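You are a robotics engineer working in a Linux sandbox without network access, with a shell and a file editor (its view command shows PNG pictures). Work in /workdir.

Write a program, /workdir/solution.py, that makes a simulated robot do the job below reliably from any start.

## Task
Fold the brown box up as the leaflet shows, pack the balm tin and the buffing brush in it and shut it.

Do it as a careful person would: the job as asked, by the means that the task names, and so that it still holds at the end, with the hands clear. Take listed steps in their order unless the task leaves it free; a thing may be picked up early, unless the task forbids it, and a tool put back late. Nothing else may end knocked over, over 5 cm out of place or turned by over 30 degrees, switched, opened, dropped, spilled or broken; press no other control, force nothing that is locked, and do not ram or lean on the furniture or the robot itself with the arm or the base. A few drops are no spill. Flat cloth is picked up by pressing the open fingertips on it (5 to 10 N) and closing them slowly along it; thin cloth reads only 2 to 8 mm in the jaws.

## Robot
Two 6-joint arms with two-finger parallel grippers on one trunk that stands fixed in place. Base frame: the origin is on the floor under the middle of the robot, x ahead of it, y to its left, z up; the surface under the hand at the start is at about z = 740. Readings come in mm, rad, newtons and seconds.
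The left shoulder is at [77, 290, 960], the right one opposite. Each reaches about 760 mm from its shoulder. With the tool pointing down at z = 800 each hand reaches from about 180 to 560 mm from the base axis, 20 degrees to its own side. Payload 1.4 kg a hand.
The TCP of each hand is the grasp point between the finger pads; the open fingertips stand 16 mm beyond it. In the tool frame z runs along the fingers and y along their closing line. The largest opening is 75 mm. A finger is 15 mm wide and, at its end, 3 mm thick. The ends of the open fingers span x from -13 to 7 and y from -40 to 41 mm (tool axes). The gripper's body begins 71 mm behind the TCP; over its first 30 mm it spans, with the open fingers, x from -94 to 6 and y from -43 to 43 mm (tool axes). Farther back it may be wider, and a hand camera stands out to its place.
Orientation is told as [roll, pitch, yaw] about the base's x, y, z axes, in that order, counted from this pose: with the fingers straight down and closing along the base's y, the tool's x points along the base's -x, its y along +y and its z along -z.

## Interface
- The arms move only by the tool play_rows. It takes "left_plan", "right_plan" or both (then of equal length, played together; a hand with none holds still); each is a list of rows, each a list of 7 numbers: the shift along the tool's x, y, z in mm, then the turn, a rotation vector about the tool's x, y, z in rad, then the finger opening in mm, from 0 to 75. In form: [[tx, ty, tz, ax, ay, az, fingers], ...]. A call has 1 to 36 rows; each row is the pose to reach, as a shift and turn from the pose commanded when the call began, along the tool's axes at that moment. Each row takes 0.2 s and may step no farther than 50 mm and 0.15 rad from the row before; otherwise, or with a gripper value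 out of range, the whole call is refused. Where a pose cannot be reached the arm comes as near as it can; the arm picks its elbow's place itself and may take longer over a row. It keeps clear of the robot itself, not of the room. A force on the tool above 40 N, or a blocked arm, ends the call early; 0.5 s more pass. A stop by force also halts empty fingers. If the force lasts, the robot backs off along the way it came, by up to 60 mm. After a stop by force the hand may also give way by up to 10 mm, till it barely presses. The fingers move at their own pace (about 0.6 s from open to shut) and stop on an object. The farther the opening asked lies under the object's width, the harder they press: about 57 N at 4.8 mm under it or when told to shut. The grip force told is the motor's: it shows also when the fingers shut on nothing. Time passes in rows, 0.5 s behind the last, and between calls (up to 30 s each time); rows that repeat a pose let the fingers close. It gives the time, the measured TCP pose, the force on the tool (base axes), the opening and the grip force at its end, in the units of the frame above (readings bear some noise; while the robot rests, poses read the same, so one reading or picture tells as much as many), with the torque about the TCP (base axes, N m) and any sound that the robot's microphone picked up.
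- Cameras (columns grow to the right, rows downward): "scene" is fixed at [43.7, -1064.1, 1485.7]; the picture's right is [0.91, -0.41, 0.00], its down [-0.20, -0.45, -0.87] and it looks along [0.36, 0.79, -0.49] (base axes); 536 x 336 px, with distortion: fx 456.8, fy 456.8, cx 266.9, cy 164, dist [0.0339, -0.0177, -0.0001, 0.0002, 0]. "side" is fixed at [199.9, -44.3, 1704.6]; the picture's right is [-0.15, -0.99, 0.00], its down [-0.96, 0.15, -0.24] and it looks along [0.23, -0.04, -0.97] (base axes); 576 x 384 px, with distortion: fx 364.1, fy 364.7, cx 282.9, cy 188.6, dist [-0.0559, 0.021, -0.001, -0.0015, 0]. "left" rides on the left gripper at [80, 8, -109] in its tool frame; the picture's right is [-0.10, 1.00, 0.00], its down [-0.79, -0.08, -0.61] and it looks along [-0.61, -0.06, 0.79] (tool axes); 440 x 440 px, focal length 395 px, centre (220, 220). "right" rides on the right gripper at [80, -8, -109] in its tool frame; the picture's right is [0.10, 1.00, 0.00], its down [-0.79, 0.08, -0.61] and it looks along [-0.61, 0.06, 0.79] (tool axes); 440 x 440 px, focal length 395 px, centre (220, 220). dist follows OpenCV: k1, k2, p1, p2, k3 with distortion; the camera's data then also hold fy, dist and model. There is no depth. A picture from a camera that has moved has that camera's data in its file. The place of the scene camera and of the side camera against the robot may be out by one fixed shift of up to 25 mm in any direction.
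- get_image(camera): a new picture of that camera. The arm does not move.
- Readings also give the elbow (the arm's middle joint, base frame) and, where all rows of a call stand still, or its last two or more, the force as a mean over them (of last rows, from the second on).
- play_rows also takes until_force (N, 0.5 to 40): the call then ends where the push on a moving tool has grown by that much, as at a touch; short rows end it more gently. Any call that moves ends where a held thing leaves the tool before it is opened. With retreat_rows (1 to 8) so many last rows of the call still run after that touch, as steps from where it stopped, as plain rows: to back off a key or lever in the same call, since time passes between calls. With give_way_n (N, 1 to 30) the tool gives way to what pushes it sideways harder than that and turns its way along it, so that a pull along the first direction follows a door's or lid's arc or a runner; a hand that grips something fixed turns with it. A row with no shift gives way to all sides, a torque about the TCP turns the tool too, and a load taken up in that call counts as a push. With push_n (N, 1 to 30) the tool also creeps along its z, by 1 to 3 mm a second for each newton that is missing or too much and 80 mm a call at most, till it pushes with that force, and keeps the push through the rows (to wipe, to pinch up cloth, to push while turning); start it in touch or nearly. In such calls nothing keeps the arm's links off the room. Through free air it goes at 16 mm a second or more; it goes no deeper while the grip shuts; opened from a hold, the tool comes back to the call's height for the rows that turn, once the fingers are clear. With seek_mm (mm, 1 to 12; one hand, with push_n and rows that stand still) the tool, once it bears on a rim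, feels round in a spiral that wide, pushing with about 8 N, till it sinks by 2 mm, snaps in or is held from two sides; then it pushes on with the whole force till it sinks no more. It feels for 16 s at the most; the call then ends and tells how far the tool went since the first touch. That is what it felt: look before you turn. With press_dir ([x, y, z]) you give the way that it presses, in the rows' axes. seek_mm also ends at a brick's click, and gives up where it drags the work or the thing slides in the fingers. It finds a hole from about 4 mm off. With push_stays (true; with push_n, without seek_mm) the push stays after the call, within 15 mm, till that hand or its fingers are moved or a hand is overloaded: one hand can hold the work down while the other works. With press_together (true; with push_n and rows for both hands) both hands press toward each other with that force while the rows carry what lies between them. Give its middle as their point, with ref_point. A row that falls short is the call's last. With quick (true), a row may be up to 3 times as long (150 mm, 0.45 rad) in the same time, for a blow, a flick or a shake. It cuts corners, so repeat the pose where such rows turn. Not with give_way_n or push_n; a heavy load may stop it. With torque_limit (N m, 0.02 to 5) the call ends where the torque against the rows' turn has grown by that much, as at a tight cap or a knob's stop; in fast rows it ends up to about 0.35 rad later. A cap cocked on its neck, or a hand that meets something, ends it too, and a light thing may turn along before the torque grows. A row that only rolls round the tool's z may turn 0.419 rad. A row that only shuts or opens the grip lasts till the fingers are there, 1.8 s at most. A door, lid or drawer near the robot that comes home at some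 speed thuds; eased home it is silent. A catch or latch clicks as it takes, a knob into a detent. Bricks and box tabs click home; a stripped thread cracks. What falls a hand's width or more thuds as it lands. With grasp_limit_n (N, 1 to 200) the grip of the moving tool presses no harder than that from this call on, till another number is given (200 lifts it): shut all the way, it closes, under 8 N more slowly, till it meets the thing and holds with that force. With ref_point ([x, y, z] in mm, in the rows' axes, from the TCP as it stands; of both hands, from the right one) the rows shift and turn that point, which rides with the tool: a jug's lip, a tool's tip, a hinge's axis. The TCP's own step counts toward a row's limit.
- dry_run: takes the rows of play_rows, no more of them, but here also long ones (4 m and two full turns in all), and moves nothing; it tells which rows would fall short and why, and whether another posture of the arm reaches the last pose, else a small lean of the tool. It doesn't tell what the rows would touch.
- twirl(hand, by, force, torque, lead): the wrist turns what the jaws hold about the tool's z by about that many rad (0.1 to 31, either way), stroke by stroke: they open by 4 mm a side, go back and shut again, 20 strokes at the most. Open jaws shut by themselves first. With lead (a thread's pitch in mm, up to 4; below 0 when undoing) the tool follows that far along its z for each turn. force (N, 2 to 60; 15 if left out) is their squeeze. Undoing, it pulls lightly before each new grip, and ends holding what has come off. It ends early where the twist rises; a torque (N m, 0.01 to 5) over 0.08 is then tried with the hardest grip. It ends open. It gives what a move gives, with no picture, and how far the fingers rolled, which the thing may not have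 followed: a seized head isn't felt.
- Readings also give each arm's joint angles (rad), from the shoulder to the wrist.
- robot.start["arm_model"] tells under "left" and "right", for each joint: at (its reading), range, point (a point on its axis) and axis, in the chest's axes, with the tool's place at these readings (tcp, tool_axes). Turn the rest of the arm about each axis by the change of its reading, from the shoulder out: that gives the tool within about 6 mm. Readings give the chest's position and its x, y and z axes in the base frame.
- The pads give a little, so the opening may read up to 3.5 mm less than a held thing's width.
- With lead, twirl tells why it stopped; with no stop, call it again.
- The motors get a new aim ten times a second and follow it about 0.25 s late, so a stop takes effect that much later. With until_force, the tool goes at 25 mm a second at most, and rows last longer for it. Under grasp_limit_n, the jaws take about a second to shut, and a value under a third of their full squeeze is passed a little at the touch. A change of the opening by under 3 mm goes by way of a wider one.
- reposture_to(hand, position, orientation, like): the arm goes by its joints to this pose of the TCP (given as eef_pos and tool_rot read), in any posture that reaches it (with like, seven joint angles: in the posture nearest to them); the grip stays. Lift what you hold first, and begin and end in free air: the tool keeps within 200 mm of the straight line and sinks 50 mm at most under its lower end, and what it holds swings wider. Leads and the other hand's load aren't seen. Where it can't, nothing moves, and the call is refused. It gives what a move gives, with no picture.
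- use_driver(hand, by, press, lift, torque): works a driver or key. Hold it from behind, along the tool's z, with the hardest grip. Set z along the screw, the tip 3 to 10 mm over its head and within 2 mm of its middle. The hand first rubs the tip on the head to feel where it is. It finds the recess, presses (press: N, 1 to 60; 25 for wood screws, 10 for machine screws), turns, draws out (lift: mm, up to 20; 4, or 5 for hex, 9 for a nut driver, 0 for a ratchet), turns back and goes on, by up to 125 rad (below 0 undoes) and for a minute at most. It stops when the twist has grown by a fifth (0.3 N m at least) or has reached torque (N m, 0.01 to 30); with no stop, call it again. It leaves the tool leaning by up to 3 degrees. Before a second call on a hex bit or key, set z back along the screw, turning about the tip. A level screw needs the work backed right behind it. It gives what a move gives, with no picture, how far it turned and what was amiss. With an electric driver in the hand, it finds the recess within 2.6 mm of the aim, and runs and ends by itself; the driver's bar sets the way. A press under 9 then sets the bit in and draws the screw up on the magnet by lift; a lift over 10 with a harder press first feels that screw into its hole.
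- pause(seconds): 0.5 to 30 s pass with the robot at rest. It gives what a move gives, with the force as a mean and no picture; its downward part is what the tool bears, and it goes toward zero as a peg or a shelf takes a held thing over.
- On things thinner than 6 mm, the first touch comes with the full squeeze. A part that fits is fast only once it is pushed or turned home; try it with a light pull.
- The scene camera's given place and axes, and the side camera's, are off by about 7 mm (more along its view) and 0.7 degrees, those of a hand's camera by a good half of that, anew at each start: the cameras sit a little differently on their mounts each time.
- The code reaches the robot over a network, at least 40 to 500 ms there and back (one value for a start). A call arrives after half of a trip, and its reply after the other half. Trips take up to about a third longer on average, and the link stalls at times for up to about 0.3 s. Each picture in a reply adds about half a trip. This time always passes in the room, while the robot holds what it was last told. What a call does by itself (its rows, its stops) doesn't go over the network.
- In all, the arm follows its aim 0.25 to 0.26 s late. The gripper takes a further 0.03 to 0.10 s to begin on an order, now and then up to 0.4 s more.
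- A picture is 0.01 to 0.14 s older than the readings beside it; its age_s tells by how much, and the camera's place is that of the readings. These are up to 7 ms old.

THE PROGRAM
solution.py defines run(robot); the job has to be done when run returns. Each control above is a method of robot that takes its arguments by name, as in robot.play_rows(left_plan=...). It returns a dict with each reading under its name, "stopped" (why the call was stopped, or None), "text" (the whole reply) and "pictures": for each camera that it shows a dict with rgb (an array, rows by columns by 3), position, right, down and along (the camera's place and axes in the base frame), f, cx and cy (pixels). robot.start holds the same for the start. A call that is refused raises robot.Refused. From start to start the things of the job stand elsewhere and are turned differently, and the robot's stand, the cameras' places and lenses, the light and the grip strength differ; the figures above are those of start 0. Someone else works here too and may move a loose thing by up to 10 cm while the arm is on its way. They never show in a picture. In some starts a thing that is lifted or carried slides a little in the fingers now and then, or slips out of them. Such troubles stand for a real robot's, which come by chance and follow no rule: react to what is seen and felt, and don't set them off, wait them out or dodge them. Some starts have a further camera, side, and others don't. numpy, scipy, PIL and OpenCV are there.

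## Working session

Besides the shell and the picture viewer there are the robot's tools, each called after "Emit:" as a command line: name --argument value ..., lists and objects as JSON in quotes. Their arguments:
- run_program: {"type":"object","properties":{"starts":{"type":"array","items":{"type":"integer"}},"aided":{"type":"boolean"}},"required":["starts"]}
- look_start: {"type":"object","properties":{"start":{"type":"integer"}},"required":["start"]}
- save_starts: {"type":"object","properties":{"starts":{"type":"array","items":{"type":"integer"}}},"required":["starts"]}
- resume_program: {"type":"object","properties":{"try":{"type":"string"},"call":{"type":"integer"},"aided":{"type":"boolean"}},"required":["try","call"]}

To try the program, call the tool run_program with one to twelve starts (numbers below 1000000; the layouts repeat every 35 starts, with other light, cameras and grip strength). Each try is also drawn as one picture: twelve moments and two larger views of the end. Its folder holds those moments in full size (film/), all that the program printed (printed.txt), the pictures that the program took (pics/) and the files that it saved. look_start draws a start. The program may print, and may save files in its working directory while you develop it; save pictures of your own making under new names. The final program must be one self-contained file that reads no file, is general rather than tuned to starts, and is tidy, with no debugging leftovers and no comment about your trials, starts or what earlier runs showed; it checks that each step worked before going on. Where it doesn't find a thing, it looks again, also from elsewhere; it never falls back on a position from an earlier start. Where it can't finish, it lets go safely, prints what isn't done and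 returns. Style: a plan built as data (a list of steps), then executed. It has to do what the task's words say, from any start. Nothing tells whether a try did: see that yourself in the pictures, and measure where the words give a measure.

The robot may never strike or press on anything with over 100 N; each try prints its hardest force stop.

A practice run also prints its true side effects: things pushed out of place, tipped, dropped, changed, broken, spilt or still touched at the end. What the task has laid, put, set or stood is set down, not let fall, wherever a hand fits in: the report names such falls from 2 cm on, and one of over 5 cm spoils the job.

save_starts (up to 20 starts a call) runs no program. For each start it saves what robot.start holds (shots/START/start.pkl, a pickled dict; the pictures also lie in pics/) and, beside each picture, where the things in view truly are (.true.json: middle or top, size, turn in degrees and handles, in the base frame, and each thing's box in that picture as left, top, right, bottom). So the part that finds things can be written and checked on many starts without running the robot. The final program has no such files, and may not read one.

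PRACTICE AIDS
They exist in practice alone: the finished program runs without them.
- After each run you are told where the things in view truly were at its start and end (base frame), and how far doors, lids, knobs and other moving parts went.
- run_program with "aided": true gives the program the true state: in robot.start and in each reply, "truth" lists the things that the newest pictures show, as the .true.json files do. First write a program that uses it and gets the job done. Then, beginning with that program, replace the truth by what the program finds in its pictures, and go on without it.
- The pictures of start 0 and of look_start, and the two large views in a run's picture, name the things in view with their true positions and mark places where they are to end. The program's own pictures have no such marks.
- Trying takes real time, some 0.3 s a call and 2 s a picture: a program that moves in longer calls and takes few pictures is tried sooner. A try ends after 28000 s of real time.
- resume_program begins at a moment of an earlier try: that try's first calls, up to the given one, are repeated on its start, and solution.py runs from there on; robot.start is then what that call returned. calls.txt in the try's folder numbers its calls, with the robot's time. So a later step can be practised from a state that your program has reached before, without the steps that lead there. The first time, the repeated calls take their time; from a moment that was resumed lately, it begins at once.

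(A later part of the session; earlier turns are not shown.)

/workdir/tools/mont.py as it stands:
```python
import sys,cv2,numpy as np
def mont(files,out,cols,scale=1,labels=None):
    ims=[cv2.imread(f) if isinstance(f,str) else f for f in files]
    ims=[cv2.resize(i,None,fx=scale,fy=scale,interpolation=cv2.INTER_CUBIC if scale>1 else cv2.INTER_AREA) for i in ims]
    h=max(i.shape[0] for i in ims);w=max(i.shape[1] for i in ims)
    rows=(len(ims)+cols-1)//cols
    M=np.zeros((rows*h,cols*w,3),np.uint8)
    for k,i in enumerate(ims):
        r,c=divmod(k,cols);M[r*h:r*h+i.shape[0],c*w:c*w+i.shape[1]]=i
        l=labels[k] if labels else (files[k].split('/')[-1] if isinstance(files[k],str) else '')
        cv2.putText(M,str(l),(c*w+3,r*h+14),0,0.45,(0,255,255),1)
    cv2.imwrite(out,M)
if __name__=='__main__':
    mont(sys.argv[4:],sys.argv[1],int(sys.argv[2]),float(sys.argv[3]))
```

View /workdir/v/a.png

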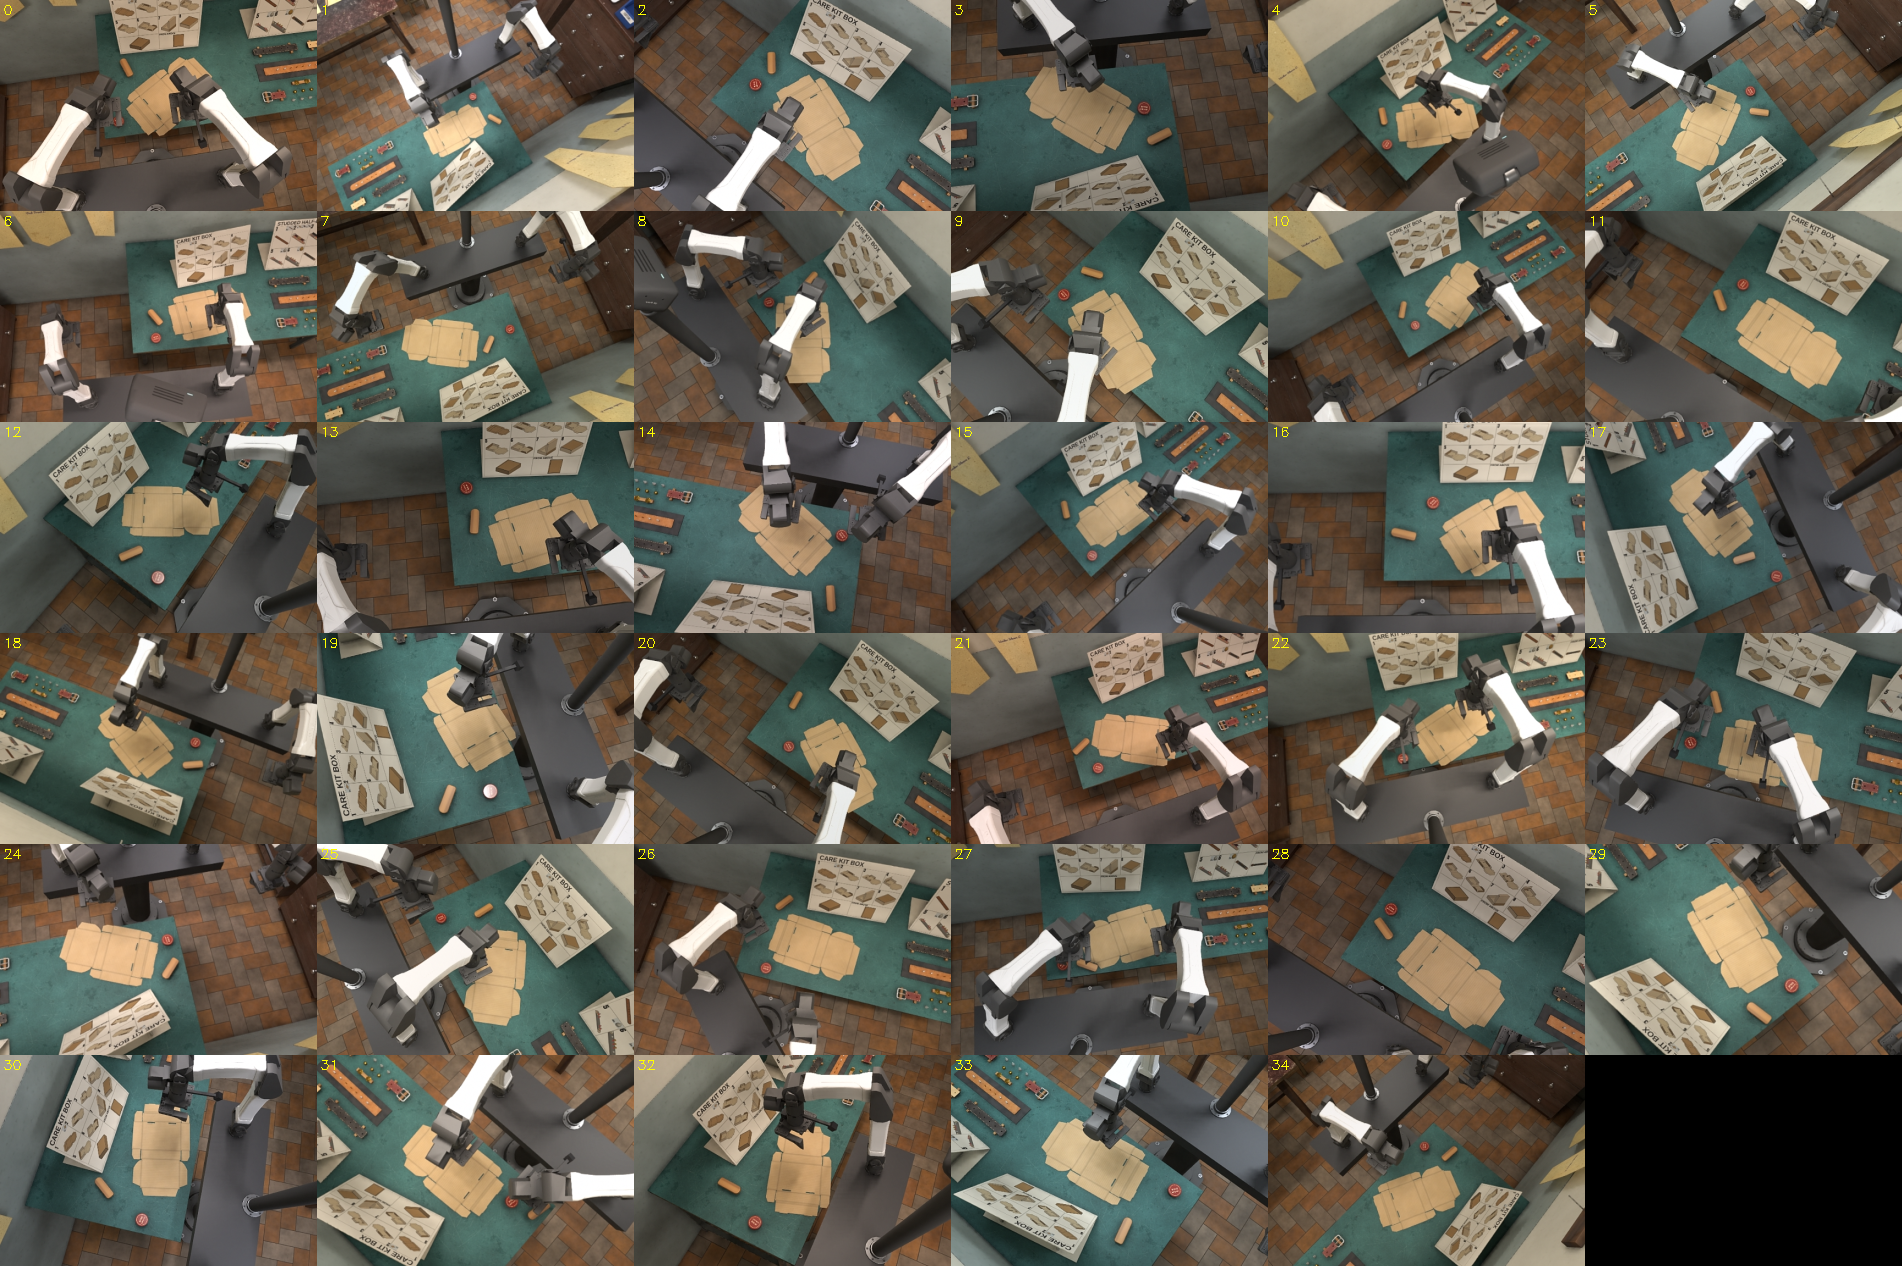

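```bash
cd /workdir; python3 - <<'E'
import json,glob,pickle,numpy as np,cv2
from collections import defaultdict
acc=defaultdict(list)
for s in range(35):
    T={}
    for f in glob.glob(f'shots/{s}/pics/*.true.json'):
        for t in json.load(open(f))['things']: T[t['name']]=t
    d=pickle.load(open(f'shots/{s}/start.pkl','rb'))
    b=T['brown box'];a=np.radians(b['yaw']);R=np.array([[np.cos(a),np.sin(a)],[-np.sin(a),np.cos(a)]]);c=np.array(b['centre'][:2])
    for k,t in T.items():
        if k.startswith('brown box '):
            for key in('centre','pivot','top'):
                if key in t: acc[k,key].append(R@(np.array(t[key][:2])-c))
            if 'handles' in t: acc[k,'h'].append(R@(np.array(t['handles'][0][:2])-c))
            if 'axis' in t: acc[k,'ax'].append(R@(np.array(t['axis'][:2])))
    if s<12: print(s,d['left_eef_pos'],d['left_tool_rot'],d['right_eef_pos'],d['right_tool_rot'],d['pictures']['scene']['position'],d['pictures']['scene']['rgb'].shape,d['pictures']['left']['rgb'].shape,d['pictures']['left']['f'])
for k,v in sorted(acc.items()): print(k,np.round(np.mean(v,0),1),np.round(np.std(v,0),1),len(v))
E
python3 - <<'E'
import cv2,numpy as np
ims=[]
for s,box in((11,(300,0,576,160)),(2,(260,0,520,190)),(9,(330,0,576,230))):
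    im=cv2.imread(f'/workdir/shots/{s}/pics/000_side.png');x0,y0,x1,y1=box
    ims.append(cv2.resize(im[y0:y1,x0:x1],None,fx=3,fy=3,interpolation=cv2.INTER_CUBIC))
import sys; sys.path.insert(0,'/workdir/tools')
from mont import *
mont(ims[:2],'/workdir/v/a.png',2)
E
```

```text
0 [310.2, 128.5, 974.0] [0.002, -0.01, -0.008] [289.5, -166.7, 984.6] [0.009, -0.002, 0.009] [   43.7 -1064.1  1485.7] (336, 536, 3) (440, 440, 3) 395.4
1 [311.5, 356.8, 952.3] [0.005, 0.011, 0.009] [250.2, -305.5, 1009.7] [0.009, -0.007, 0.01] [ -270.8 -1401.   1852.8] (336, 536, 3) (440, 440, 3) 395.4
2 [296.0, 399.2, 951.2] [0.007, 0.009, 0.008] [296.1, -262.1, 980.1] [0.009, -0.005, 0.007] [   58.  -1058.5  1664.9] (336, 536, 3) (440, 440, 3) 395.4
3 [325.7, 525.3, 951.5] [0.012, 0.0, 0.009] [316.1, -111.6, 978.7] [0.002, -0.007, 0.009] [ 115.5 -913.9 1645.2] (336, 536, 3) (440, 440, 3) 395.4
4 [293.5, 406.0, 999.1] [0.004, 0.01, 0.009] [328.9, -218.7, 974.6] [0.011, -0.005, 0.01] [ 136.  -801.9 1454.7] (336, 536, 3) (440, 440, 3) 395.4
5 [343.1, 505.7, 951.4] [0.014, -0.004, 0.011] [310.3, -125.0, 951.9] [0.009, -0.003, 0.009] [  87.8  519.8 1674.4] (336, 536, 3) (440, 440, 3) 395.4
6 [306.3, 373.6, 950.4] [0.005, 0.011, 0.01] [321.8, -318.5, 972.7] [0.007, -0.007, 0.011] [-139.2  306.4 1597.1] (336, 536, 3) (440, 440, 3) 395.4
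7 [303.2, 385.8, 949.1] [0.007, 0.009, 0.011] [236.7, -601.0, 952.7] [-0.009, 0.0, -0.009] [-287.1  565.6 1753.3] (336, 536, 3) (440, 440, 3) 395.4
8 [261.0, 87.0, 1013.0] [-0.002, -0.011, -0.009] [300.5, -146.8, 1011.8] [0.009, -0.005, 0.009] [ 156.4 -766.1 1365.1] (336, 536, 3) (440, 440, 3) 395.4
9 [292.8, 161.0, 977.7] [-0.011, -0.002, -0.011] [316.2, -107.0, 953.1] [0.012, -0.002, 0.007] [ 347.8  612.4 1356.2] (336, 536, 3) (440, 440, 3) 395.4
10 [303.7, 382.8, 951.6] [0.007, 0.012, 0.009] [337.3, -358.9, 974.1] [-0.009, -0.005, 0.009] [-247.3 -857.7 1692.1] (336, 536, 3) (440, 440, 3) 395.4
11 [276.6, 439.6, 951.0] [0.0, 0.01, 0.009] [301.2, -552.6, 953.0] [-0.011, -0.002, -0.011] [ 203.7  484.9 1645.9] (336, 536, 3) (440, 440, 3) 395.4
('brown box back wall', 'ax') [ 1. -0.] [0. 0.] 35
('brown box back wall', 'centre') [ 0.1 93.3] [0.6 0.5] 35
('brown box back wall', 'pivot') [ 0.1 71.6] [0.5 0.4] 35
('brown box front wall', 'ax') [-1.  0.] [0. 0.] 32
('brown box front wall', 'centre') [ -0.  -93.2] [0.6 0.4] 32
('brown box front wall', 'pivot') [  0.  -71.5] [0.5 0.4] 32
('brown box inner wall', 'ax') [-1.  0.] [0. 0.] 25
('brown box inner wall', 'centre') [-1.000e-01 -1.425e+02] [0.9 0.4] 25
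('brown box inner wall', 'h') [-1.000e-01 -1.557e+02] [0.8 0.4] 25
('brown box inner wall', 'pivot') [  -0.  -121.3] [0.7 0.5] 25
('brown box inside', 'top') [-0.   1.8] [0.4 0.4] 35
('brown box left back ear', 'ax') [ 1. -0.] [0. 0.] 34
('brown box left back ear', 'centre') [-112.9   92.7] [0.6 0.6] 34
('brown box left back ear', 'h') [-104.   110.8] [0.6 0.5] 34
('brown box left back ear', 'pivot') [-113.8   68.4] [0.5 0.6] 34
('brown box left front ear', 'ax') [-1.  0.] [0. 0.] 19
('brown box left front ear', 'centre') [-113.  -95.] [0.5 0.6] 19
('brown box left front ear', 'h') [-104.3 -115.9] [0.6 0.5] 19
('brown box left front ear', 'pivot') [-113.8  -67.8] [0.5 0.4] 19
('brown box left lid wing', 'ax') [0. 1.] [0. 0.] 21
('brown box left lid wing', 'centre') [-103.1  184.1] [1.  0.4] 21
('brown box left lid wing', 'h') [-113.8  193.7] [1.  0.5] 21
('brown box left lid wing', 'pivot') [-86.9 181.5] [0.9 0.5] 21
('brown box left side', 'ax') [0. 1.] [0. 0.] 31
('brown box left side', 'centre') [-1.131e+02  1.000e-01] [0.3 0.6] 31
('brown box left side', 'pivot') [-91.5   0.2] [0.4 0.5] 31
('brown box lid', 'ax') [ 1. -0.] [0. 0.] 35
('brown box lid', 'centre') [  0.2 181.3] [1.  0.3] 35
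('brown box lid', 'pivot') [1.000e-01 1.146e+02] [0.6 0.4] 35
('brown box lid flap', 'ax') [1. 0.] [0. 0.] 15
('brown box lid flap', 'centre') [1.000e-01 2.648e+02] [1.3 0.4] 15
('brown box lid flap', 'h') [-1.000e-01  2.747e+02] [1.4 0.3] 15
('brown box lid flap', 'pivot') [ -0.  247.5] [1.3 0.4] 15
('brown box right back ear', 'ax') [ 1. -0.] [0. 0.] 34
('brown box right back ear', 'centre') [113.   92.7] [0.5 0.7] 34
('brown box right back ear', 'h') [108.8 110.7] [0.7 0.7] 34
('brown box right back ear', 'pivot') [113.7  68.1] [0.5 0.7] 34
('brown box right front ear', 'ax') [-1.  0.] [0. 0.] 31
('brown box right front ear', 'centre') [113.  -95.3] [0.5 0.8] 31
('brown box right front ear', 'h') [ 108.6 -116.3] [0.7 0.7] 31
('brown box right front ear', 'pivot') [113.7 -68.2] [0.5 0.7] 31
('brown box right lid wing', 'ax') [-0. -1.] [0. 0.] 29
('brown box right lid wing', 'centre') [103.3 183.9] [0.9 0.6] 29
('brown box right lid wing', 'h') [114.3 193.5] [0.9 0.7] 29
('brown box right lid wing', 'pivot') [ 87.1 181.4] [0.9 0.7] 29
('brown box right side', 'ax') [-0. -1.] [0. 0.] 34
('brown box right side', 'centre') [113.2  -0. ] [0.4 0.7] 34
('brown box right side', 'pivot') [91.5 -0. ] [0.4 0.6] 34
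('brown box wall top', 'ax') [-1.  0.] [0. 0.] 31
('brown box wall top', 'centre') [-1.000e-01 -1.182e+02] [0.6 0.4] 31
('brown box wall top', 'pivot') [-1.000e-01 -1.145e+02] [0.7 0.4] 31
```

View /workdir/v/a.png

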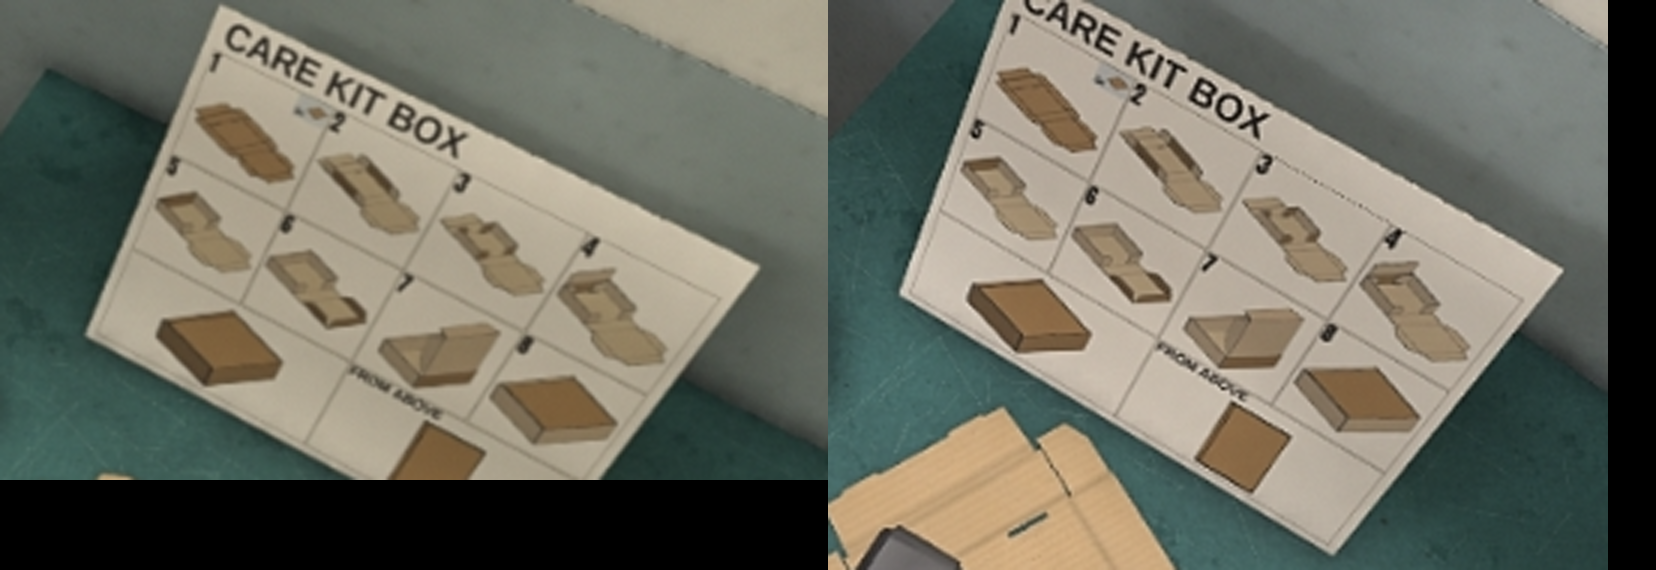

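```bash
cd /workdir; pip list 2>/dev/null | head -30; mkdir -p dev; cat > dev/lib0.py <<'E'
import time, pickle
import numpy as np, cv2
from scipy.spatial.transform import Rotation as Rot
R0=np.diag([-1.,1.,-1.])
def rpy2R(r): return Rot.from_euler('xyz',r).as_matrix()@R0
def R2rpy(R): return Rot.from_matrix(R@R0).as_euler('xyz')
def rv(v): return Rot.from_rotvec(v).as_matrix()
def lg(R): return Rot.from_matrix(R).as_rotvec()
def A(*x): return np.array(x,float)
def unit(v): v=np.asarray(v,float); return v/np.linalg.norm(v)
def frame(z,y):
    z=unit(z); y=unit(y-z*(z@y)); return np.c_[np.cross(y,z),y,z]
HANDS=('left','right')
class Bot:
    def __init__(s,robot):
        s.r=robot; s.last=robot.start; s.cmd={}; s.grip={}; s.log=[]
        for h in HANDS:
            s.cmd[h]=s.pose(h); s.grip[h]=min(75,s.last[h+'_finger_gap'])
    def pose(s,h): return np.array(s.last[h+'_eef_pos'],float),rpy2R(s.last[h+'_tool_rot'])
    def play(s,paths,**kw):
        plans={}
        n=max(len(p) for p in paths.values())
        for i in range(0,n,36):
            for h,path in paths.items():
                path=list(path)+[path[-1]]*(n-len(path))
                p0,R=s.cmd[h]
                plans[h+'_plan']=[[*map(float,R.T@(p-p0)),*map(float,lg(R.T@Q)),float(g)] for p,Q,g in path[i:i+36]]
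            s.last=s.r.play_rows(**plans,**kw)
            s.log.append({k:v for k,v in s.last.items() if k!='pictures'})
            for h,path in paths.items():
                p,Q,g=path[min(i+35,len(path)-1)]
                s.cmd[h]=(p,Q); s.grip[h]=g
            if s.last['stopped']:
                print('STOPPED',s.last['stopped'])
                for h in paths: s.cmd[h]=s.pose(h)
                break
        return s.last
    def line(s,h,p=None,R=None,g=None,step=30,turn=0.12,frm=None):
        p0,Q0,g0=frm or (*s.cmd[h],s.grip[h])
        p=p0 if p is None else np.array(p,float); R=Q0 if R is None else R; g=g0 if g is None else g
        w=lg(R@Q0.T); n=int(max(1,np.ceil(np.linalg.norm(p-p0)/step),np.ceil(np.linalg.norm(w)/turn)))
        return [(p0+(p-p0)*k/n,rv(w*k/n)@Q0,g) for k in range(1,n+1)]
    def go(s,h,p=None,R=None,g=None,step=30,turn=0.12,**kw):
        return s.play({h:s.line(h,p,R,g,step,turn)},**kw)
    def pic(s,cam):
        r=s.r.get_image(camera=cam); s.lastpic=r
        return r['pictures'][cam]
E
cat > dev/e1.py <<'E'
def run(robot):
    b=Bot(robot)
    t=time.time()
    for h in HANDS: b.cmd[h]=(b.cmd[h][0],R0.copy())
    r=b.play({'left':b.line('left',[250,330,1000]),'right':b.line('right',[400,-130,1000],rpy2R([0,0.5,0]))})
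    print(r['text'],r.keys(),r['pictures'].keys(),time.time()-t)
    t=time.time()
    p=b.pic('right'); print(b.lastpic['text'],b.lastpic.keys(),time.time()-t)
    r=b.go('right',[330,-130,900],rpy2R([0,0.0,0]),g=0); print(r['text'])
    p=b.pic('right')
    r=b.go('right',[520,-130,930],rpy2R([0,-1.0,0]),g=75); print(r['text'])
    r=b.go('right',[250,-450,1000],R0,g=75); print(r['text'])
    b.pic('side'); b.pic('scene')
    print(robot.dry_run(right_plan=[[0,0,900,0,0,0,10]]))
E
cat dev/lib0.py dev/e1.py > solution.py
```

```text
(no output)
```

Emit:
run_program --starts '[0]' --aided true

```text
start 0: the program ran to its end; ended at 10 s after 9 calls; force stops 0; side effects: none; picture: runs/003_start0/film.png
truly, at the start (base frame, mm): brown box middle [440.0, -101.0, 741.0], turned -148.0 degrees; balm tin middle [366.0, 123.0, 752.0], turned 37.0 degrees; brown box inside top [441.0, -103.0, 743.0], turned -148.0 degrees; buffing brush middle [637.0, 54.0, 754.0], turned 19.0 degrees; brown box right side middle [344.0, -161.0, 741.0], turned to 0.0 degrees (shut 90.0, open 0.0); brown box right front ear middle [294.0, -81.0, 741.0], turned to -0.0 degrees (shut 90.0, open 0.0); brown box inner wall middle [364.0, 19.0, 741.0], turned to 0.0 degrees (shut 90.0, open 0.0); brown box wall top middle [377.0, -1.0, 741.0], turned to -0.0 degrees (shut 90.0, open 0.0); brown box right back ear middle [394.0, -240.0, 741.0], turned to 0.0 degrees (shut 90.0, open 0.0); brown box front wall middle [391.0, -22.0, 741.0], turned to -0.0 degrees (shut 90.0, open 0.0); brown box left front ear middle [485.0, 39.0, 741.0], turned to -0.0 degrees (shut 90.0, open 0.0); brown box back wall middle [490.0, -180.0, 741.0], turned to -0.0 degrees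 (shut 90.0, open 0.0); brown box right lid wing middle [450.0, -312.0, 741.0], turned to 0.0 degrees (shut 90.0, open 0.0); brown box lid middle [536.0, -255.0, 741.0], turned to 0.0 degrees (shut 90.0, open 0.0); brown box left side middle [536.0, -41.0, 741.0], turned to 0.0 degrees (shut 90.0, open 0.0); brown box left back ear middle [585.0, -120.0, 741.0], turned to 0.0 degrees (shut 90.0, open 0.0)
truly, at the end (base frame, mm): brown box middle [440.0, -101.0, 741.0], turned -148.0 degrees; balm tin middle [366.0, 123.0, 752.0], turned 37.0 degrees; brown box inside top [441.0, -103.0, 743.0], turned -148.0 degrees; buffing brush middle [637.0, 54.0, 754.0], turned 19.0 degrees; brown box inner wall middle [364.0, 19.0, 741.0], turned to 0.0 degrees (shut 90.0, open 0.0); brown box wall top middle [377.0, -1.0, 741.0], turned to -0.0 degrees (shut 90.0, open 0.0); brown box front wall middle [391.0, -22.0, 741.0], turned to -0.0 degrees (shut 90.0, open 0.0); buckle tab middle [380.0, -666.0, 755.0], turned -90.0 degrees; strap rest middle [380.0, -668.0, 746.0], turned -90.0 degrees; brown box left front ear middle [485.0, 39.0, 741.0], turned to -0.0 degrees (shut 90.0, open 0.0); brown box right front ear middle [294.0, -81.0, 741.0], turned to -0.0 degrees (shut 90.0, open 0.0); brown box right lid wing middle [450.0, -312.0, 741.0], turned to 0.0 degrees (shut 90.0, open 0.0); brown box right back ear middle [394.0, -240.0, 741.0], turned to 0.0 degrees (shut 90.0, open 0.0); brown box right side middle [344.0, -161.0, 741.0], turned to 0.0 degrees (shut 90.0, open 0.0); brown box left side middle [536.0, -41.0, 741.0], turned to 0.0 degrees (shut 90.0, open 0.0)
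truly, parts that move: brown box right side turns from 90 (shut) to 0 (open) degrees: 0 at the start, 0 to 0 on the way, 0 at the end; brown box right front ear turns from 90 (shut) to 0 (open) degrees: -0 at the start, -0 to -0 on the way, -0 at the end; brown box inner wall turns from 90 (shut) to 0 (open) degrees: 0 at the start, 0 to 0 on the way, 0 at the end; brown box wall top turns from 90 (shut) to 0 (open) degrees: -0 at the start, -0 to -0 on the way, -0 at the end; brown box right back ear turns from 90 (shut) to 0 (open) degrees: 0 at the start, 0 to 0 on the way, 0 at the end; brown box front wall turns from 90 (shut) to 0 (open) degrees: -0 at the start, -0 to -0 on the way, -0 at the end; brown box left front ear turns from 90 (shut) to 0 (open) degrees: -0 at the start, -0 to -0 on the way, -0 at the end; brown box back wall turns from 90 (shut) to 0 (open) degrees: -0 at the start, -0 to -0 on the way, -0 at the end
, 'centre': [366.0, 123.0, 752.0], 'size': [53.0, 53.0, 25.0], 'yaw': 37.0, 'tilt': 0, 'foot_top_z': [740.0, 765.0]}, {'name': 'brown box inside', 'top': [441.0, -103.0, 743.0], 'size': [156.0, 106.0], 'yaw': -148.0}, {'name': 'buffing brush', 'centre': [637.0, 54.0, 754.0], 'size': [104.0, 36.0, 29.0], 'yaw': 19.0, 'tilt': 0, 'foot_top_z': [740.0, 769.0]}, {'name': 'brown box inner wall', 'centre': [364.0, 19.0, 741.0], 'handles': [[358.0, 31.0, 741.0]], 'moves': 'turns', 'axis': [0.85, 0.53, 0.0], 'pivot': [376.0, 1.0, 741.0], 'now': 0.0, 'shut_open': [90.0, 0.0]}, {'name': 'brown box wall top', 'centre': [377.0, -1.0, 741.0], 'moves': 'turns', 'axis': [0.85, 0.53, 0.0], 'pivot': [379.0, -4.0, 741.0], 'now': -0.0, 'shut_open': [90.0, 0.0]}, {'name': 'brown box front wall', 'centre': [391.0, -22.0, 741.0], 'moves': 'turns', 'axis': [0.85,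 0.53, 0.0], 'pivot': [402.0, -41.0, 741.0], 'now': -0.0, 'shut_open': [90.0, 0.0]}, {'name': 'buckle tab', 'centre': [380.0, -666.0, 755.0], 'size': [118.0, 51.0, 6.0], 'yaw': -90.0, 'tilt': 0, 'foot_top_z': [752.0, 758.0]}, {'name': 'strap rest', 'centre': [380.0, -668.0, 746.0], 'size': [87.0, 60.0, 12.0], 'yaw': -90.0, 'tilt': 0, 'foot_top_z': [740.0, 752.0]}, {'name': 'brown box left front ear', 'centre': [485.0, 39.0, 741.0], 'handles': [[467.0, 52.0, 741.0]], 'moves': 'turns', 'axis': [0.85, 0.53, 0.0], 'pivot': [500.0, 17.0, 741.0], 'now': -0.0, 'shut_open': [90.0, 0.0]}, {'name': 'brown box right front ear', 'centre': [294.0, -81.0, 741.0], 'handles': [[286.0, -61.0, 741.0]], 'moves': 'turns', 'axis': [0.85, 0.53, 0.0], 'pivot': [308.0, -104.0, 741.0], 'now': -0.0, 'shut_open': [90.0, 0.0]}, {'name': 'brown box right lid wing', 'centre': [450.0, -312.0, 741.0], 'handles': [[446.0, -326.0, 741.0]], 'moves': 'turns', 'axis': [-0.53, 0.85, 0.0], 'pivot': [463.0, -301.0, 741.0], 'now': 0.0, 'shut_open': [90.0, 0.0]}, {'name': 'brown box right back ear', 'centre': [394.0, -240.0, 741.0], 'handles': [[407.0, -253.0, 741.0]], 'moves': 'turns', 'axis': [-0.85, -0.53, 0.0], 'pivot': [380.0, -220.0, 741.0], 'now': 0.0, 'shut_open': [90.0, 0.0]}, {'name': 'brown box right side', 'centre': [344.0, -161.0, 741.0], 'moves': 'turns', 'axis': [-0.53, 0.85, 0.0], 'pivot': [363.0, -150.0, 741.0], 'now': 0.0, 'shut_open': [90.0, 0.0]}, {'name': 'brown box left side', 'centre': [536.0, -41.0, 741.0], 'moves': 'turns', 'axis': [0.53, -0.85, 0.0], 'pivot': [518.0, -53.0, 741.0], 'now': 0.0, 'shut_open': [90.0, 0.0]}], 'pictures': {}}
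```

```bash
cd /workdir; ls runs/003_start0 runs/003_start0/*/; cat runs/003_start0/calls.txt | cut -c1-200; cut -c1-420 runs/003_start0/printed.txt | head -60; python3 -m pip list 2>/dev/null | head; python3 -c "import cv2,scipy,numpy;print(cv2.__version__,scipy.__version__,numpy.__version__)"; which gcc g++ cc
```

```text
runs/003_start0:
calls.txt
film
film.png
pics
printed.txt
solution.py

runs/003_start0/film/:
00_0s.png
01_0s.png
02_6s.png
03_6s.png
04_6s.png
05_6s.png
06_10s.png
07_10s.png
08_10s.png
09_10s.png
10_10s.png
11_10s.png

runs/003_start0/pics/:
000_left.json
000_left.png
000_right.json
000_right.png
000_scene.json
000_scene.png
000_side.json
000_side.png
002_right.json
002_right.png
004_right.json
004_right.png
008_side.json
008_side.png
009_scene.json
009_scene.png
1 1.0 s play_rows
2 1.2 s get_image
3 3.0 s play_rows
4 3.2 s get_image
5 5.8 s play_rows
6 9.5 s play_rows
7 9.7 s get_image
8 9.9 s get_image
9 10.2 s dry_run
time: 1.0
left_eef_pos: [297.6, 177.6, 980.0]
left_tool_rot: [0.003, -0.01, 0.009]
left_contact_force: [2.6, -2.1, 1.5]
left_torque: [-0.04, -0.05, 0.06]
left_finger_gap: 74.9
left_grip_force: 0.0
left_joint angles: [0.414, 0.124, 0.0, 1.691, 1.318, 1.578, 0.421]
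left_elbow: [109.3, 276.7, 1220.3]
right_eef_pos: [327.8, -154.4, 989.4]
right_tool_rot: [0.009, 0.124, 0.002]
right_contact_force: [-3.8, -1.9, -2.3]
right_torque: [-0.05, -0.09, -0.04]
right_finger_gap: 75.1
right_grip_force: 0.2
right_joint angles: [0.41, 0.382, 0.0, 1.36, 1.511, 1.513, 0.405]
right_elbow: [168.8, -254.3, 1205.1]
right hand out of reach, approached as far as the arm can: row 2 (row 2: joint 4 at its end (1 is at the shoulder); short by 12.0 mm and 0.052 rad)
left joints allow a turn about the tool's z of: [2.618, -1.571]
right joints allow a turn about the tool's z of: [1.571, -2.618]
chest position: [-0.0, -0.0, 960.1]
chest axes: [[1.0, 0.0, 0.0], [0.0, 1.0, 0.0], [0.0, 0.0, 1.0]] dict_keys(['stopped', 'text', 'time', 'left_eef_pos', 'left_tool_rot', 'left_contact_force', 'left_torque', 'left_finger_gap', 'left_grip_force', 'left_joint angles', 'left_elbow', 'right_eef_pos', 'right_tool_rot', 'right_contact_force', 'right_torque', 'right_finger_gap', 'right_grip_force', 'right_joint angles', 'right_elbow', 'right hand out of reach
taken dict_keys(['stopped', 'text', 'taken', 'truth', 'pictures']) 0.7674365043640137
time: 3.0
left_eef_pos: [297.2, 178.4, 980.0]
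left_tool_rot: [0.003, -0.01, -0.002]
left_contact_force: [3.4, -1.0, 1.0]
left_torque: [0.01, -0.03, 0.06]
left_finger_gap: 74.9
left_grip_force: 0.0
left_joint angles: [0.412, 0.124, 0.0, 1.693, 1.318, 1.578, 0.41]
left_elbow: [109.3, 276.7, 1220.3]
right_eef_pos: [282.0, -158.8, 870.0]
right_tool_rot: [-0.005, -0.302, 0.026]
right_contact_force: [2.1, 2.5, -1.2]
right_torque: [0.04, 0.1, 0.06]
right_finger_gap: 0.2
right_grip_force: 43.8
right_joint angles: [0.583, -0.033, 0.0, 2.295, 0.621, 1.733, 0.538]
right_elbow: [70.0, -293.0, 1225.6]
right joints allow a turn about the tool's z of: [1.571, -2.793]
chest position: [-0.0, -0.0, 960.1]
chest axes: [[1.0, 0.0, 0.0], [0.0, 1.0, 0.0], [0.0, 0.0, 1.0]]
time: 5.8
left_eef_pos: [297.1, 178.5, 979.9]
left_tool_rot: [0.003, -0.01, -0.002]
left_contact_force: [2.8, -0.6, 1.2]
left_torque: [0.04, 0.0, 0.04]
left_finger_gap: 74.9
left_grip_force: 0.1
left_joint angles: [0.412, 0.124, 0.0, 1.693, 1.318, 1.578, 0.41]
left_elbow: [109.3, 276.7, 1220.3]
right_eef_pos: [453.8, -154.8, 954.0]
right_tool_rot: [0.014, -1.312, 0.003]
right_contact_force: [0.5, 0.6, 3.3]
right_torque: [-0.01, 0.09, 0.06]
right_finger_gap: 74.7
right_grip_force: 0.0
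right_joint angles: [0.527, -0.002, 0.0, 2.517, -0.651, 2.061, 0.145]
right_elbow: [78.0, -290.6, 1222.5]
4.12.0 1.16.1 2.3.5which: no gcc in (/usr/local/sbin:/usr/local/bin:/usr/sbin:/usr/bin:/sbin:/bin)
which: no g++ in (/usr/local/sbin:/usr/local/bin:/usr/sbin:/usr/bin:/sbin:/bin)
which: no cc in (/usr/local/sbin:/usr/local/bin:/usr/sbin:/usr/bin:/sbin:/bin)
```

View /workdir/runs/003_start0/film.png

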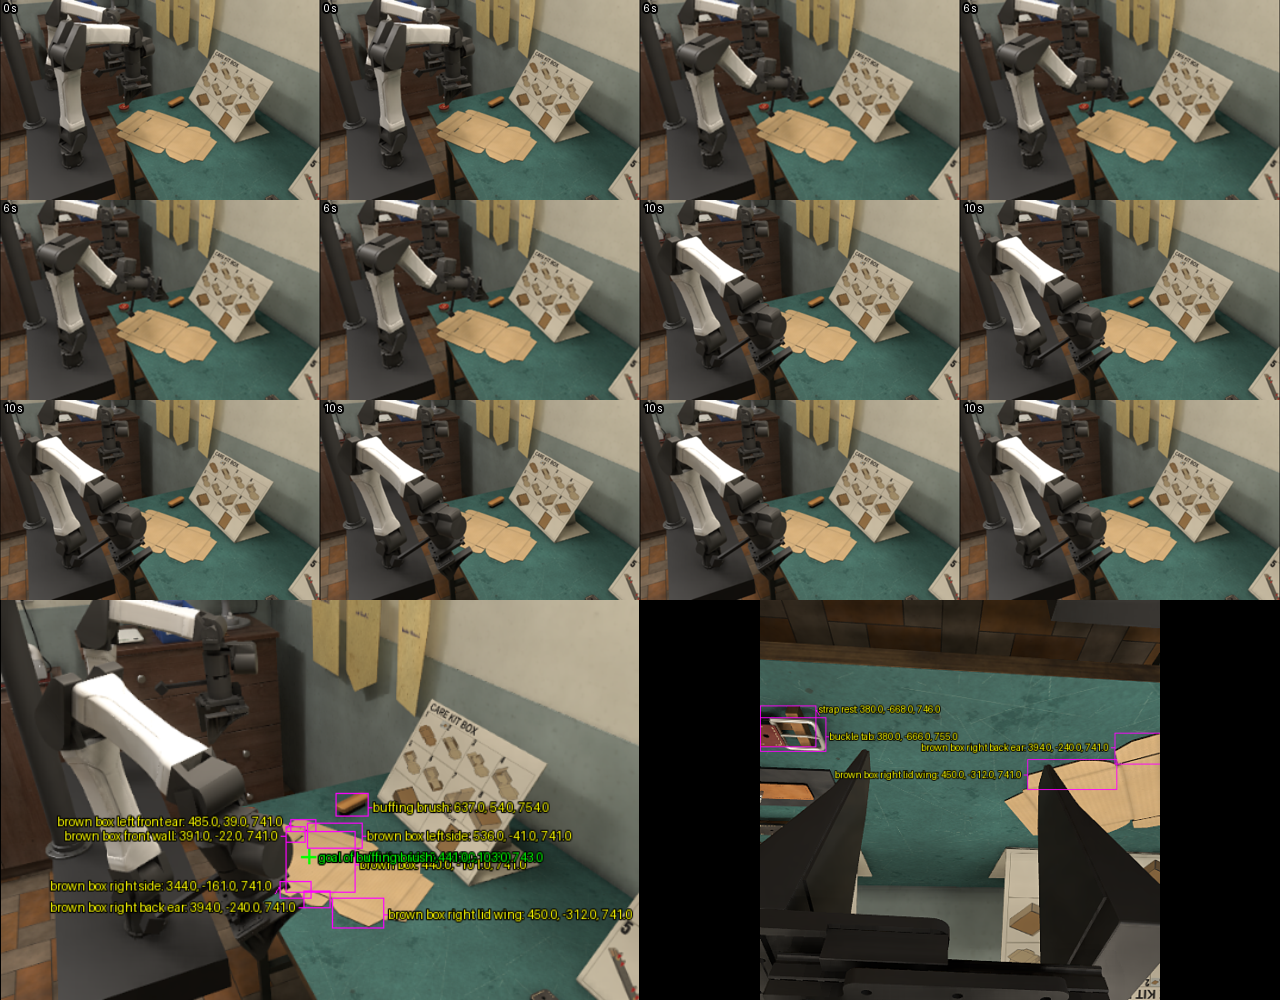

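```bash
cd /workdir; grep -n "dict_keys" runs/003_start0/printed.txt | cut -c380-900; tail -1 runs/003_start0/printed.txt | cut -c1-600; python3 - <<'E'
import pickle,numpy as np
np.set_printoptions(precision=3,suppress=True,linewidth=150)
from scipy.spatial.transform import Rotation as Rot
for s in (0,7):
  d=pickle.load(open(f'shots/{s}/start.pkl','rb'))
  for h in('left','right'):
    m=d['arm_model'][h]
    P=np.array(m['point']);Ax=np.array(m['axis']);q=np.array(m['at'])
    q0=np.array([0,0,0,np.pi/2,0,np.pi/2,0])
    R=np.eye(3);t=np.zeros(3)
    print(s,h)
    for i in range(7):
        if i==2: continue
        print(i,R@P[i]+t,R@Ax[i])
        Q=Rot.from_rotvec(Ax[i]*(q0[i]-q[i])).as_matrix()
        t=t+R@(P[i]-Q@P[i]);R=R@Q
    print(R@m['tcp']+t,(R@np.array(m['tool_axes']).T).ravel())
E
python3 tools/mont.py v/a.png 2 1.5 runs/003_start0/pics/00{2,4}_right.png
```

```text
es', 'right_elbow', 'right hand out of reach, approached as far as the arm can', "left joints allow a turn about the tool's z of", "right joints allow a turn about the tool's z of", 'chest position', 'chest axes', 'truth', 'pictures']) dict_keys([]) 0.7779221534729004

{'stopped': None, 'text': 'right hand would fall short: row 1 (row 1: joint 2 at its end (1 is at the shoulder); short by 286.0 mm and 0.0 rad; no clear posture reaches the last pose from here)', 'right hand would fall short': 'row 1 (row 1: joint 2 at its end (1 is at the shoulder); short by 286.0 mm and 0.0 rad; no clear posture reaches the last pose from here)', 'truth': [{'name': 'brown box', 'centre': [440.0, -101.0, 741.0], 'size': [183.0, 143.0, 3.0], 'yaw': -148.0, 'tilt': 0, 'foot_top_z': [740.0, 743.0]}, {'name': 'balm tin', 'centre': [366.0, 123.0, 752.0], 'size': [53.0, 53.0, 25.0]
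0 left
0 [ 60.  300.  -40.9] [ 0.  0. -1.]
1 [ 79.997 299.924   0.   ] [0. 1. 0.]
3 [ 80.05  299.961 264.028] [0. 1. 0.]
4 [325.005 299.963 323.974] [0. 1. 0.]
5 [398.915 299.998 363.514] [-0.  0.  1.]
6 [434.309 300.037 323.998] [-1.  0. -0.]
[565.289 300.    280.022] [ 0.  0.  1.  0.  1. -0. -1. -0.  0.]
0 right
0 [  60.  -300.   -40.9] [0. 0. 1.]
1 [  80.036 -299.939   -0.   ] [0. 1. 0.]
3 [  80.003 -300.015  264.01 ] [0. 1. 0.]
4 [ 324.984 -299.995  323.995] [ 0.  1. -0.]
5 [ 399.009 -300.013  363.471] [-0.  0. -1.]
6 [ 434.287 -300.084  324.001] [ 1. -0. -0.]
[ 565.283 -300.034  279.986] [-0.  0.  1. -0.  1. -0. -1. -0. -0.]
7 left
0 [ 60.  300.  -40.9] [ 0.  0. -1.]
1 [ 80.028 300.012   0.   ] [0. 1. 0.]
3 [ 79.945 299.958 263.947] [0. 1. 0.]
4 [324.955 299.927 324.037] [0. 1. 0.]
5 [398.975 299.948 363.577] [-0.  0.  1.]
6 [434.258 299.947 324.076] [-1.  0. -0.]
[565.269 299.923 280.08 ] [ 0.  0.  1.  0.  1. -0. -1.  0.  0.]
7 right
0 [  60.  -300.   -40.9] [0. 0. 1.]
1 [  80.02  -299.976    0.   ] [0. 1. 0.]
3 [  80.055 -300.014  263.968] [ 0.  1. -0.]
4 [ 325.013 -300.027  323.943] [ 0.  1. -0.]
5 [ 399.005 -299.979  363.443] [-0.  0. -1.]
6 [ 434.317 -300.077  323.964] [ 1. -0. -0.]
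[ 565.311 -300.079  280.04 ] [-0.  0.  1. -0.  1. -0. -1. -0. -0.]
```

View /workdir/v/a.png

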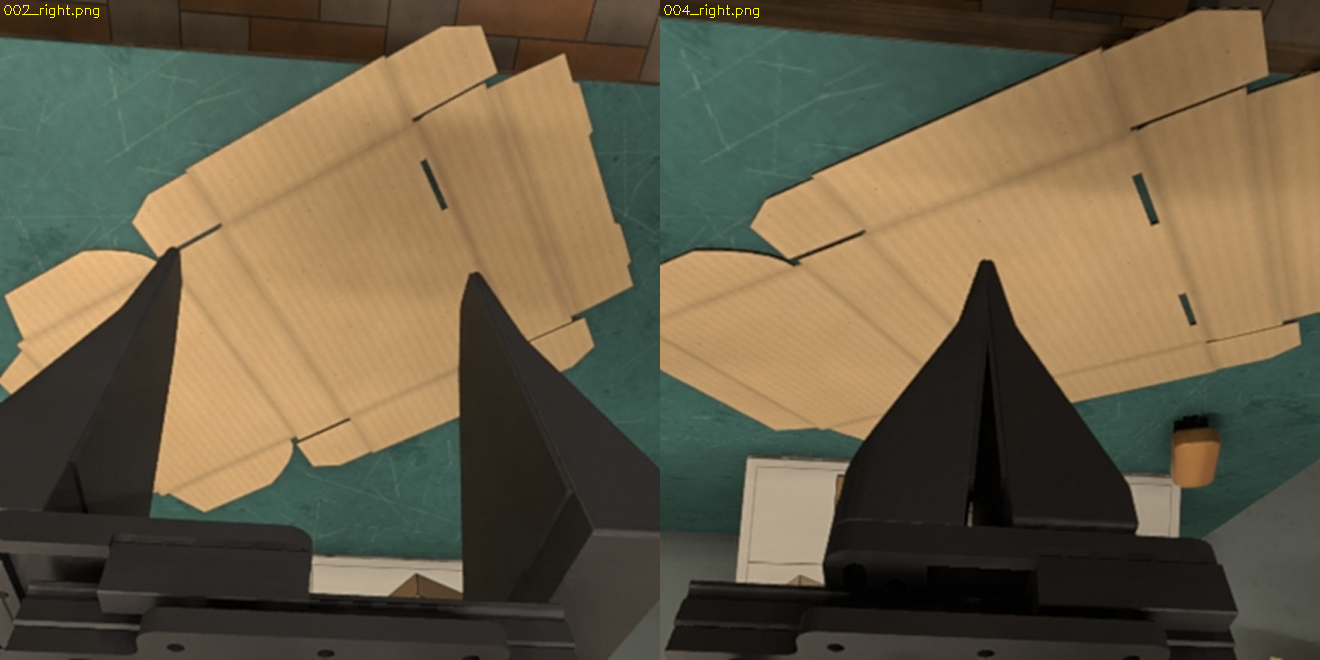

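```bash
cd /workdir; cat > dev/kin.py <<'E'
SIDE={'left':1.,'right':-1.}
QLO=A(-2.583,-1.535,0.035,-1.535,0.035,-2.059); QHI=A(3.019,2.059,3.054,1.535,3.106,2.059)
CHEST=A(0,0,960.)
def Rx(a): c,s=np.cos(a),np.sin(a); return np.array([[1,0,0],[0,c,-s],[0,s,c]])
def Ry(a): c,s=np.cos(a),np.sin(a); return np.array([[c,0,s],[0,1,0],[-s,0,c]])
def Rz(a): c,s=np.cos(a),np.sin(a); return np.array([[c,-s,0],[s,c,0],[0,0,1]])
TOOLAX=np.array([[0,0,1.],[0,1,0],[-1,0,0]])
def chain(h,q):
    s=SIDE[h]
    p1=CHEST+A(60,300*s,0); R1=Rz(-s*q[0])
    p2=p1+R1@A(20,0,0); R2=R1@Ry(q[1])
    p3=p2+R2@A(0,0,264); R3=R2@Ry(q[2]-np.pi/2)
    p4=p3+R3@A(245,0,60); R4=R3@Ry(q[3])
    p5=p4+R4@A(74,0,0); R5=R4@Rz(s*(q[4]-np.pi/2))
    R6=R5@Rx(-s*q[5])
    p=p5+R6@A(166.3,0,-44)
    pts=np.array([p1,p2,p3,p4,p5,p5]); axes=np.array([A(0,0,-s),R1[:,1],R1[:,1],R1[:,1],s*R4[:,2],-s*R5[:,0]])
    return p,R6@TOOLAX,pts,axes
def fk(h,q): return chain(h,q)[:2]
def ik(h,p,R):
    s=SIDE[h]; R6=R@TOOLAX.T
    w=p-R6@A(166.3,0,-44)-CHEST-A(60,300*s,0)
    a=np.arctan2(w[1],w[0]); M=Rz(-a)@R6
    phi=np.arcsin(np.clip(M[1,0],-1,1)); th=np.arctan2(-M[2,0],M[0,0])
    N=(Ry(th)@Rz(phi)).T@M; roll=np.arctan2(N[2,1],N[1,1])
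    u=np.hypot(w[0],w[1])-20-74*np.cos(th); v=w[2]+74*np.sin(th)
    L2=np.hypot(245,60); d=np.hypot(u,v)
    c=(d*d-264**2-L2**2)/(2*264*L2)
    if abs(c)>1: return None
    e=np.arccos(c); q2=np.arctan2(u,v)-np.arctan2(L2*np.sin(e),264+L2*c)
    q3=e+np.arctan2(60,245)
    return A(-s*a,q2,q3,th-q2-q3+np.pi/2,np.pi/2+s*phi,-s*roll)
def margin(h,p,R):
    q=ik(h,p,R)
    if q is None: return -1.
    return float(min((q-QLO).min(),(QHI-q).min(),q[2]-0.45))
def joints(r,h): return np.delete(np.array(r[h+'_joint angles'],float),2)
def jline(b,h,p,R,g=None,step=40,turn=0.13):
    q0=ik(h,*b.cmd[h]); q1=ik(h,np.array(p,float),R); g=b.grip[h] if g is None else g
    for n in range(1,200):
        P=[fk(h,q0+(q1-q0)*k/n) for k in range(n+1)]
        if all(np.linalg.norm(a[0]-c[0])<=step and np.linalg.norm(lg(a[1]@c[1].T))<=turn for a,c in zip(P,P[1:])): break
    return [(a,Q,g) for a,Q in P[1:]]
CAMP={h:A(80,8*SIDE[h],-109) for h in HANDS}
E
cat > /tmp/t.py <<'E'
exec(open('dev/lib0.py').read());exec(open('dev/kin.py').read())
np.set_printoptions(precision=4,suppress=True,linewidth=150)
C={h:[] for h in HANDS}
for s in range(35):
  d=pickle.load(open(f'shots/{s}/start.pkl','rb'))
  for h in HANDS:
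    q=joints(d,h);p,R=fk(h,q);Rm=rpy2R(d[h+'_tool_rot']);pm=np.array(d[h+'_eef_pos'])
    c=d['pictures'][h]
    C[h].append(np.r_[Rm.T@(c['position']-pm),Rm.T@c['right'],Rm.T@c['down'],Rm.T@c['along']])
    if s<3: print(p-pm,lg(R@Rm.T),ik(h,pm,Rm)-q)
for h in HANDS: print(np.mean(C[h],0),'\n',np.std(C[h],0))
E
python3 /tmp/t.py
cat > dev/e2.py <<'E'
def run(robot):
    b=Bot(robot); rng=np.random.default_rng(1)
    T={t['name']:t for t in robot.start['truth']}
    c=A(*T['brown box']['centre']); a=np.radians(T['brown box']['yaw']); RB=Rz(a)
    data=[]
    park={'left':A(250,400,980),'right':A(250,-400,980)}
    for h in HANDS:
        b.last=robot.reposture_to(hand=h,position=list(park[h]),orientation=[0,0,0]); b.cmd[h]=(park[h],R0)
        print(b.last['time'],b.pose(h)[0])
    for cam in('scene','side'): data.append(dict(cam=cam,pic=b.pic(cam)))
    for h in HANDS:
        k=0
        while k<22:
            tgt=c+RB@A(rng.uniform(-40,40),rng.uniform(-60,150 if h=='right' else 40),0)
            az=np.arctan2(tgt[1]-300*SIDE[h],tgt[0]-60)
            R=Rz(az)@Rx(rng.uniform(-.5,.5))@Ry(rng.uniform(-.7,.5))@R0@Rz(rng.uniform(-1,1))
            look=R@unit(A(-.42,0,.9))
            p=tgt-look*rng.uniform(220,380)-R@CAMP[h]
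            if margin(h,p,R)<0.12 or p[2]<830 or p[0]>520 or p[0]<200 or look[2]>-0.65: continue
            path=jline(b,h,p,R,0 if k%2 else 75)
            if min(x[0][2] for x in path)<820: continue
            r=b.play({h:path}); k+=1
            if 'short' in r['text']: print(r['text'])
            r=robot.pause(seconds=0.5)
            data.append(dict(cam=h,pic=b.pic(h),cmd=b.cmd[h],r={k:v for k,v in r.items() if k not in('truth','pictures')}))
        b.play({h:jline(b,h,park[h],R0)})
    pickle.dump(dict(data=data,truth=T),open('data.pkl','wb'))
E
cat dev/lib0.py dev/kin.py dev/e2.py > solution.py
```

```text
[ 0.1975  0.0127 -0.0326] [-0.0018 -0.     -0.001 ] [ 0.001   0.0001 -0.0003  0.0011  0.0015  0.0019]
[-0.1756  0.2205  0.2268] [-0.0005 -0.0002  0.001 ] [-0.0013  0.0001  0.0008 -0.001  -0.0005 -0.0003]
[-0.1449  0.2573  0.1484] [ 0.0004 -0.0005 -0.001 ] [ 0.0006  0.0009 -0.0004 -0.     -0.0003  0.0016]
[ 0.3166 -0.0447 -0.3027] [-0.0005  0.0001 -0.    ] [-0.0002 -0.0011 -0.0003  0.0013 -0.0005 -0.0002]
[-0.0556  0.195   0.1804] [0.0006 0.0003 0.003 ] [ 0.0007 -0.0003  0.0009 -0.0008 -0.0007 -0.0023]
[-0.1533 -0.184  -0.0728] [-0.0014 -0.0007 -0.    ] [-0.0003  0.0011 -0.0013  0.0007 -0.0015 -0.0003]
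[  80.2966    7.7946 -108.6689   -0.0975    0.9952   -0.       -0.787    -0.0771   -0.6121   -0.6092   -0.0596    0.7908] 
 [0.4998 0.6879 0.1906 0.0012 0.0001 0.0013 0.0008 0.0011 0.0009 0.0009 0.0013 0.0007]
[  80.1126   -7.6473 -110.4024    0.0976    0.9952    0.0001   -0.787     0.0772   -0.612    -0.6091    0.0597    0.7908] 
 [0.6685 0.5313 0.3037 0.0013 0.0001 0.0012 0.0006 0.0012 0.0008 0.0009 0.0013 0.0006]
```

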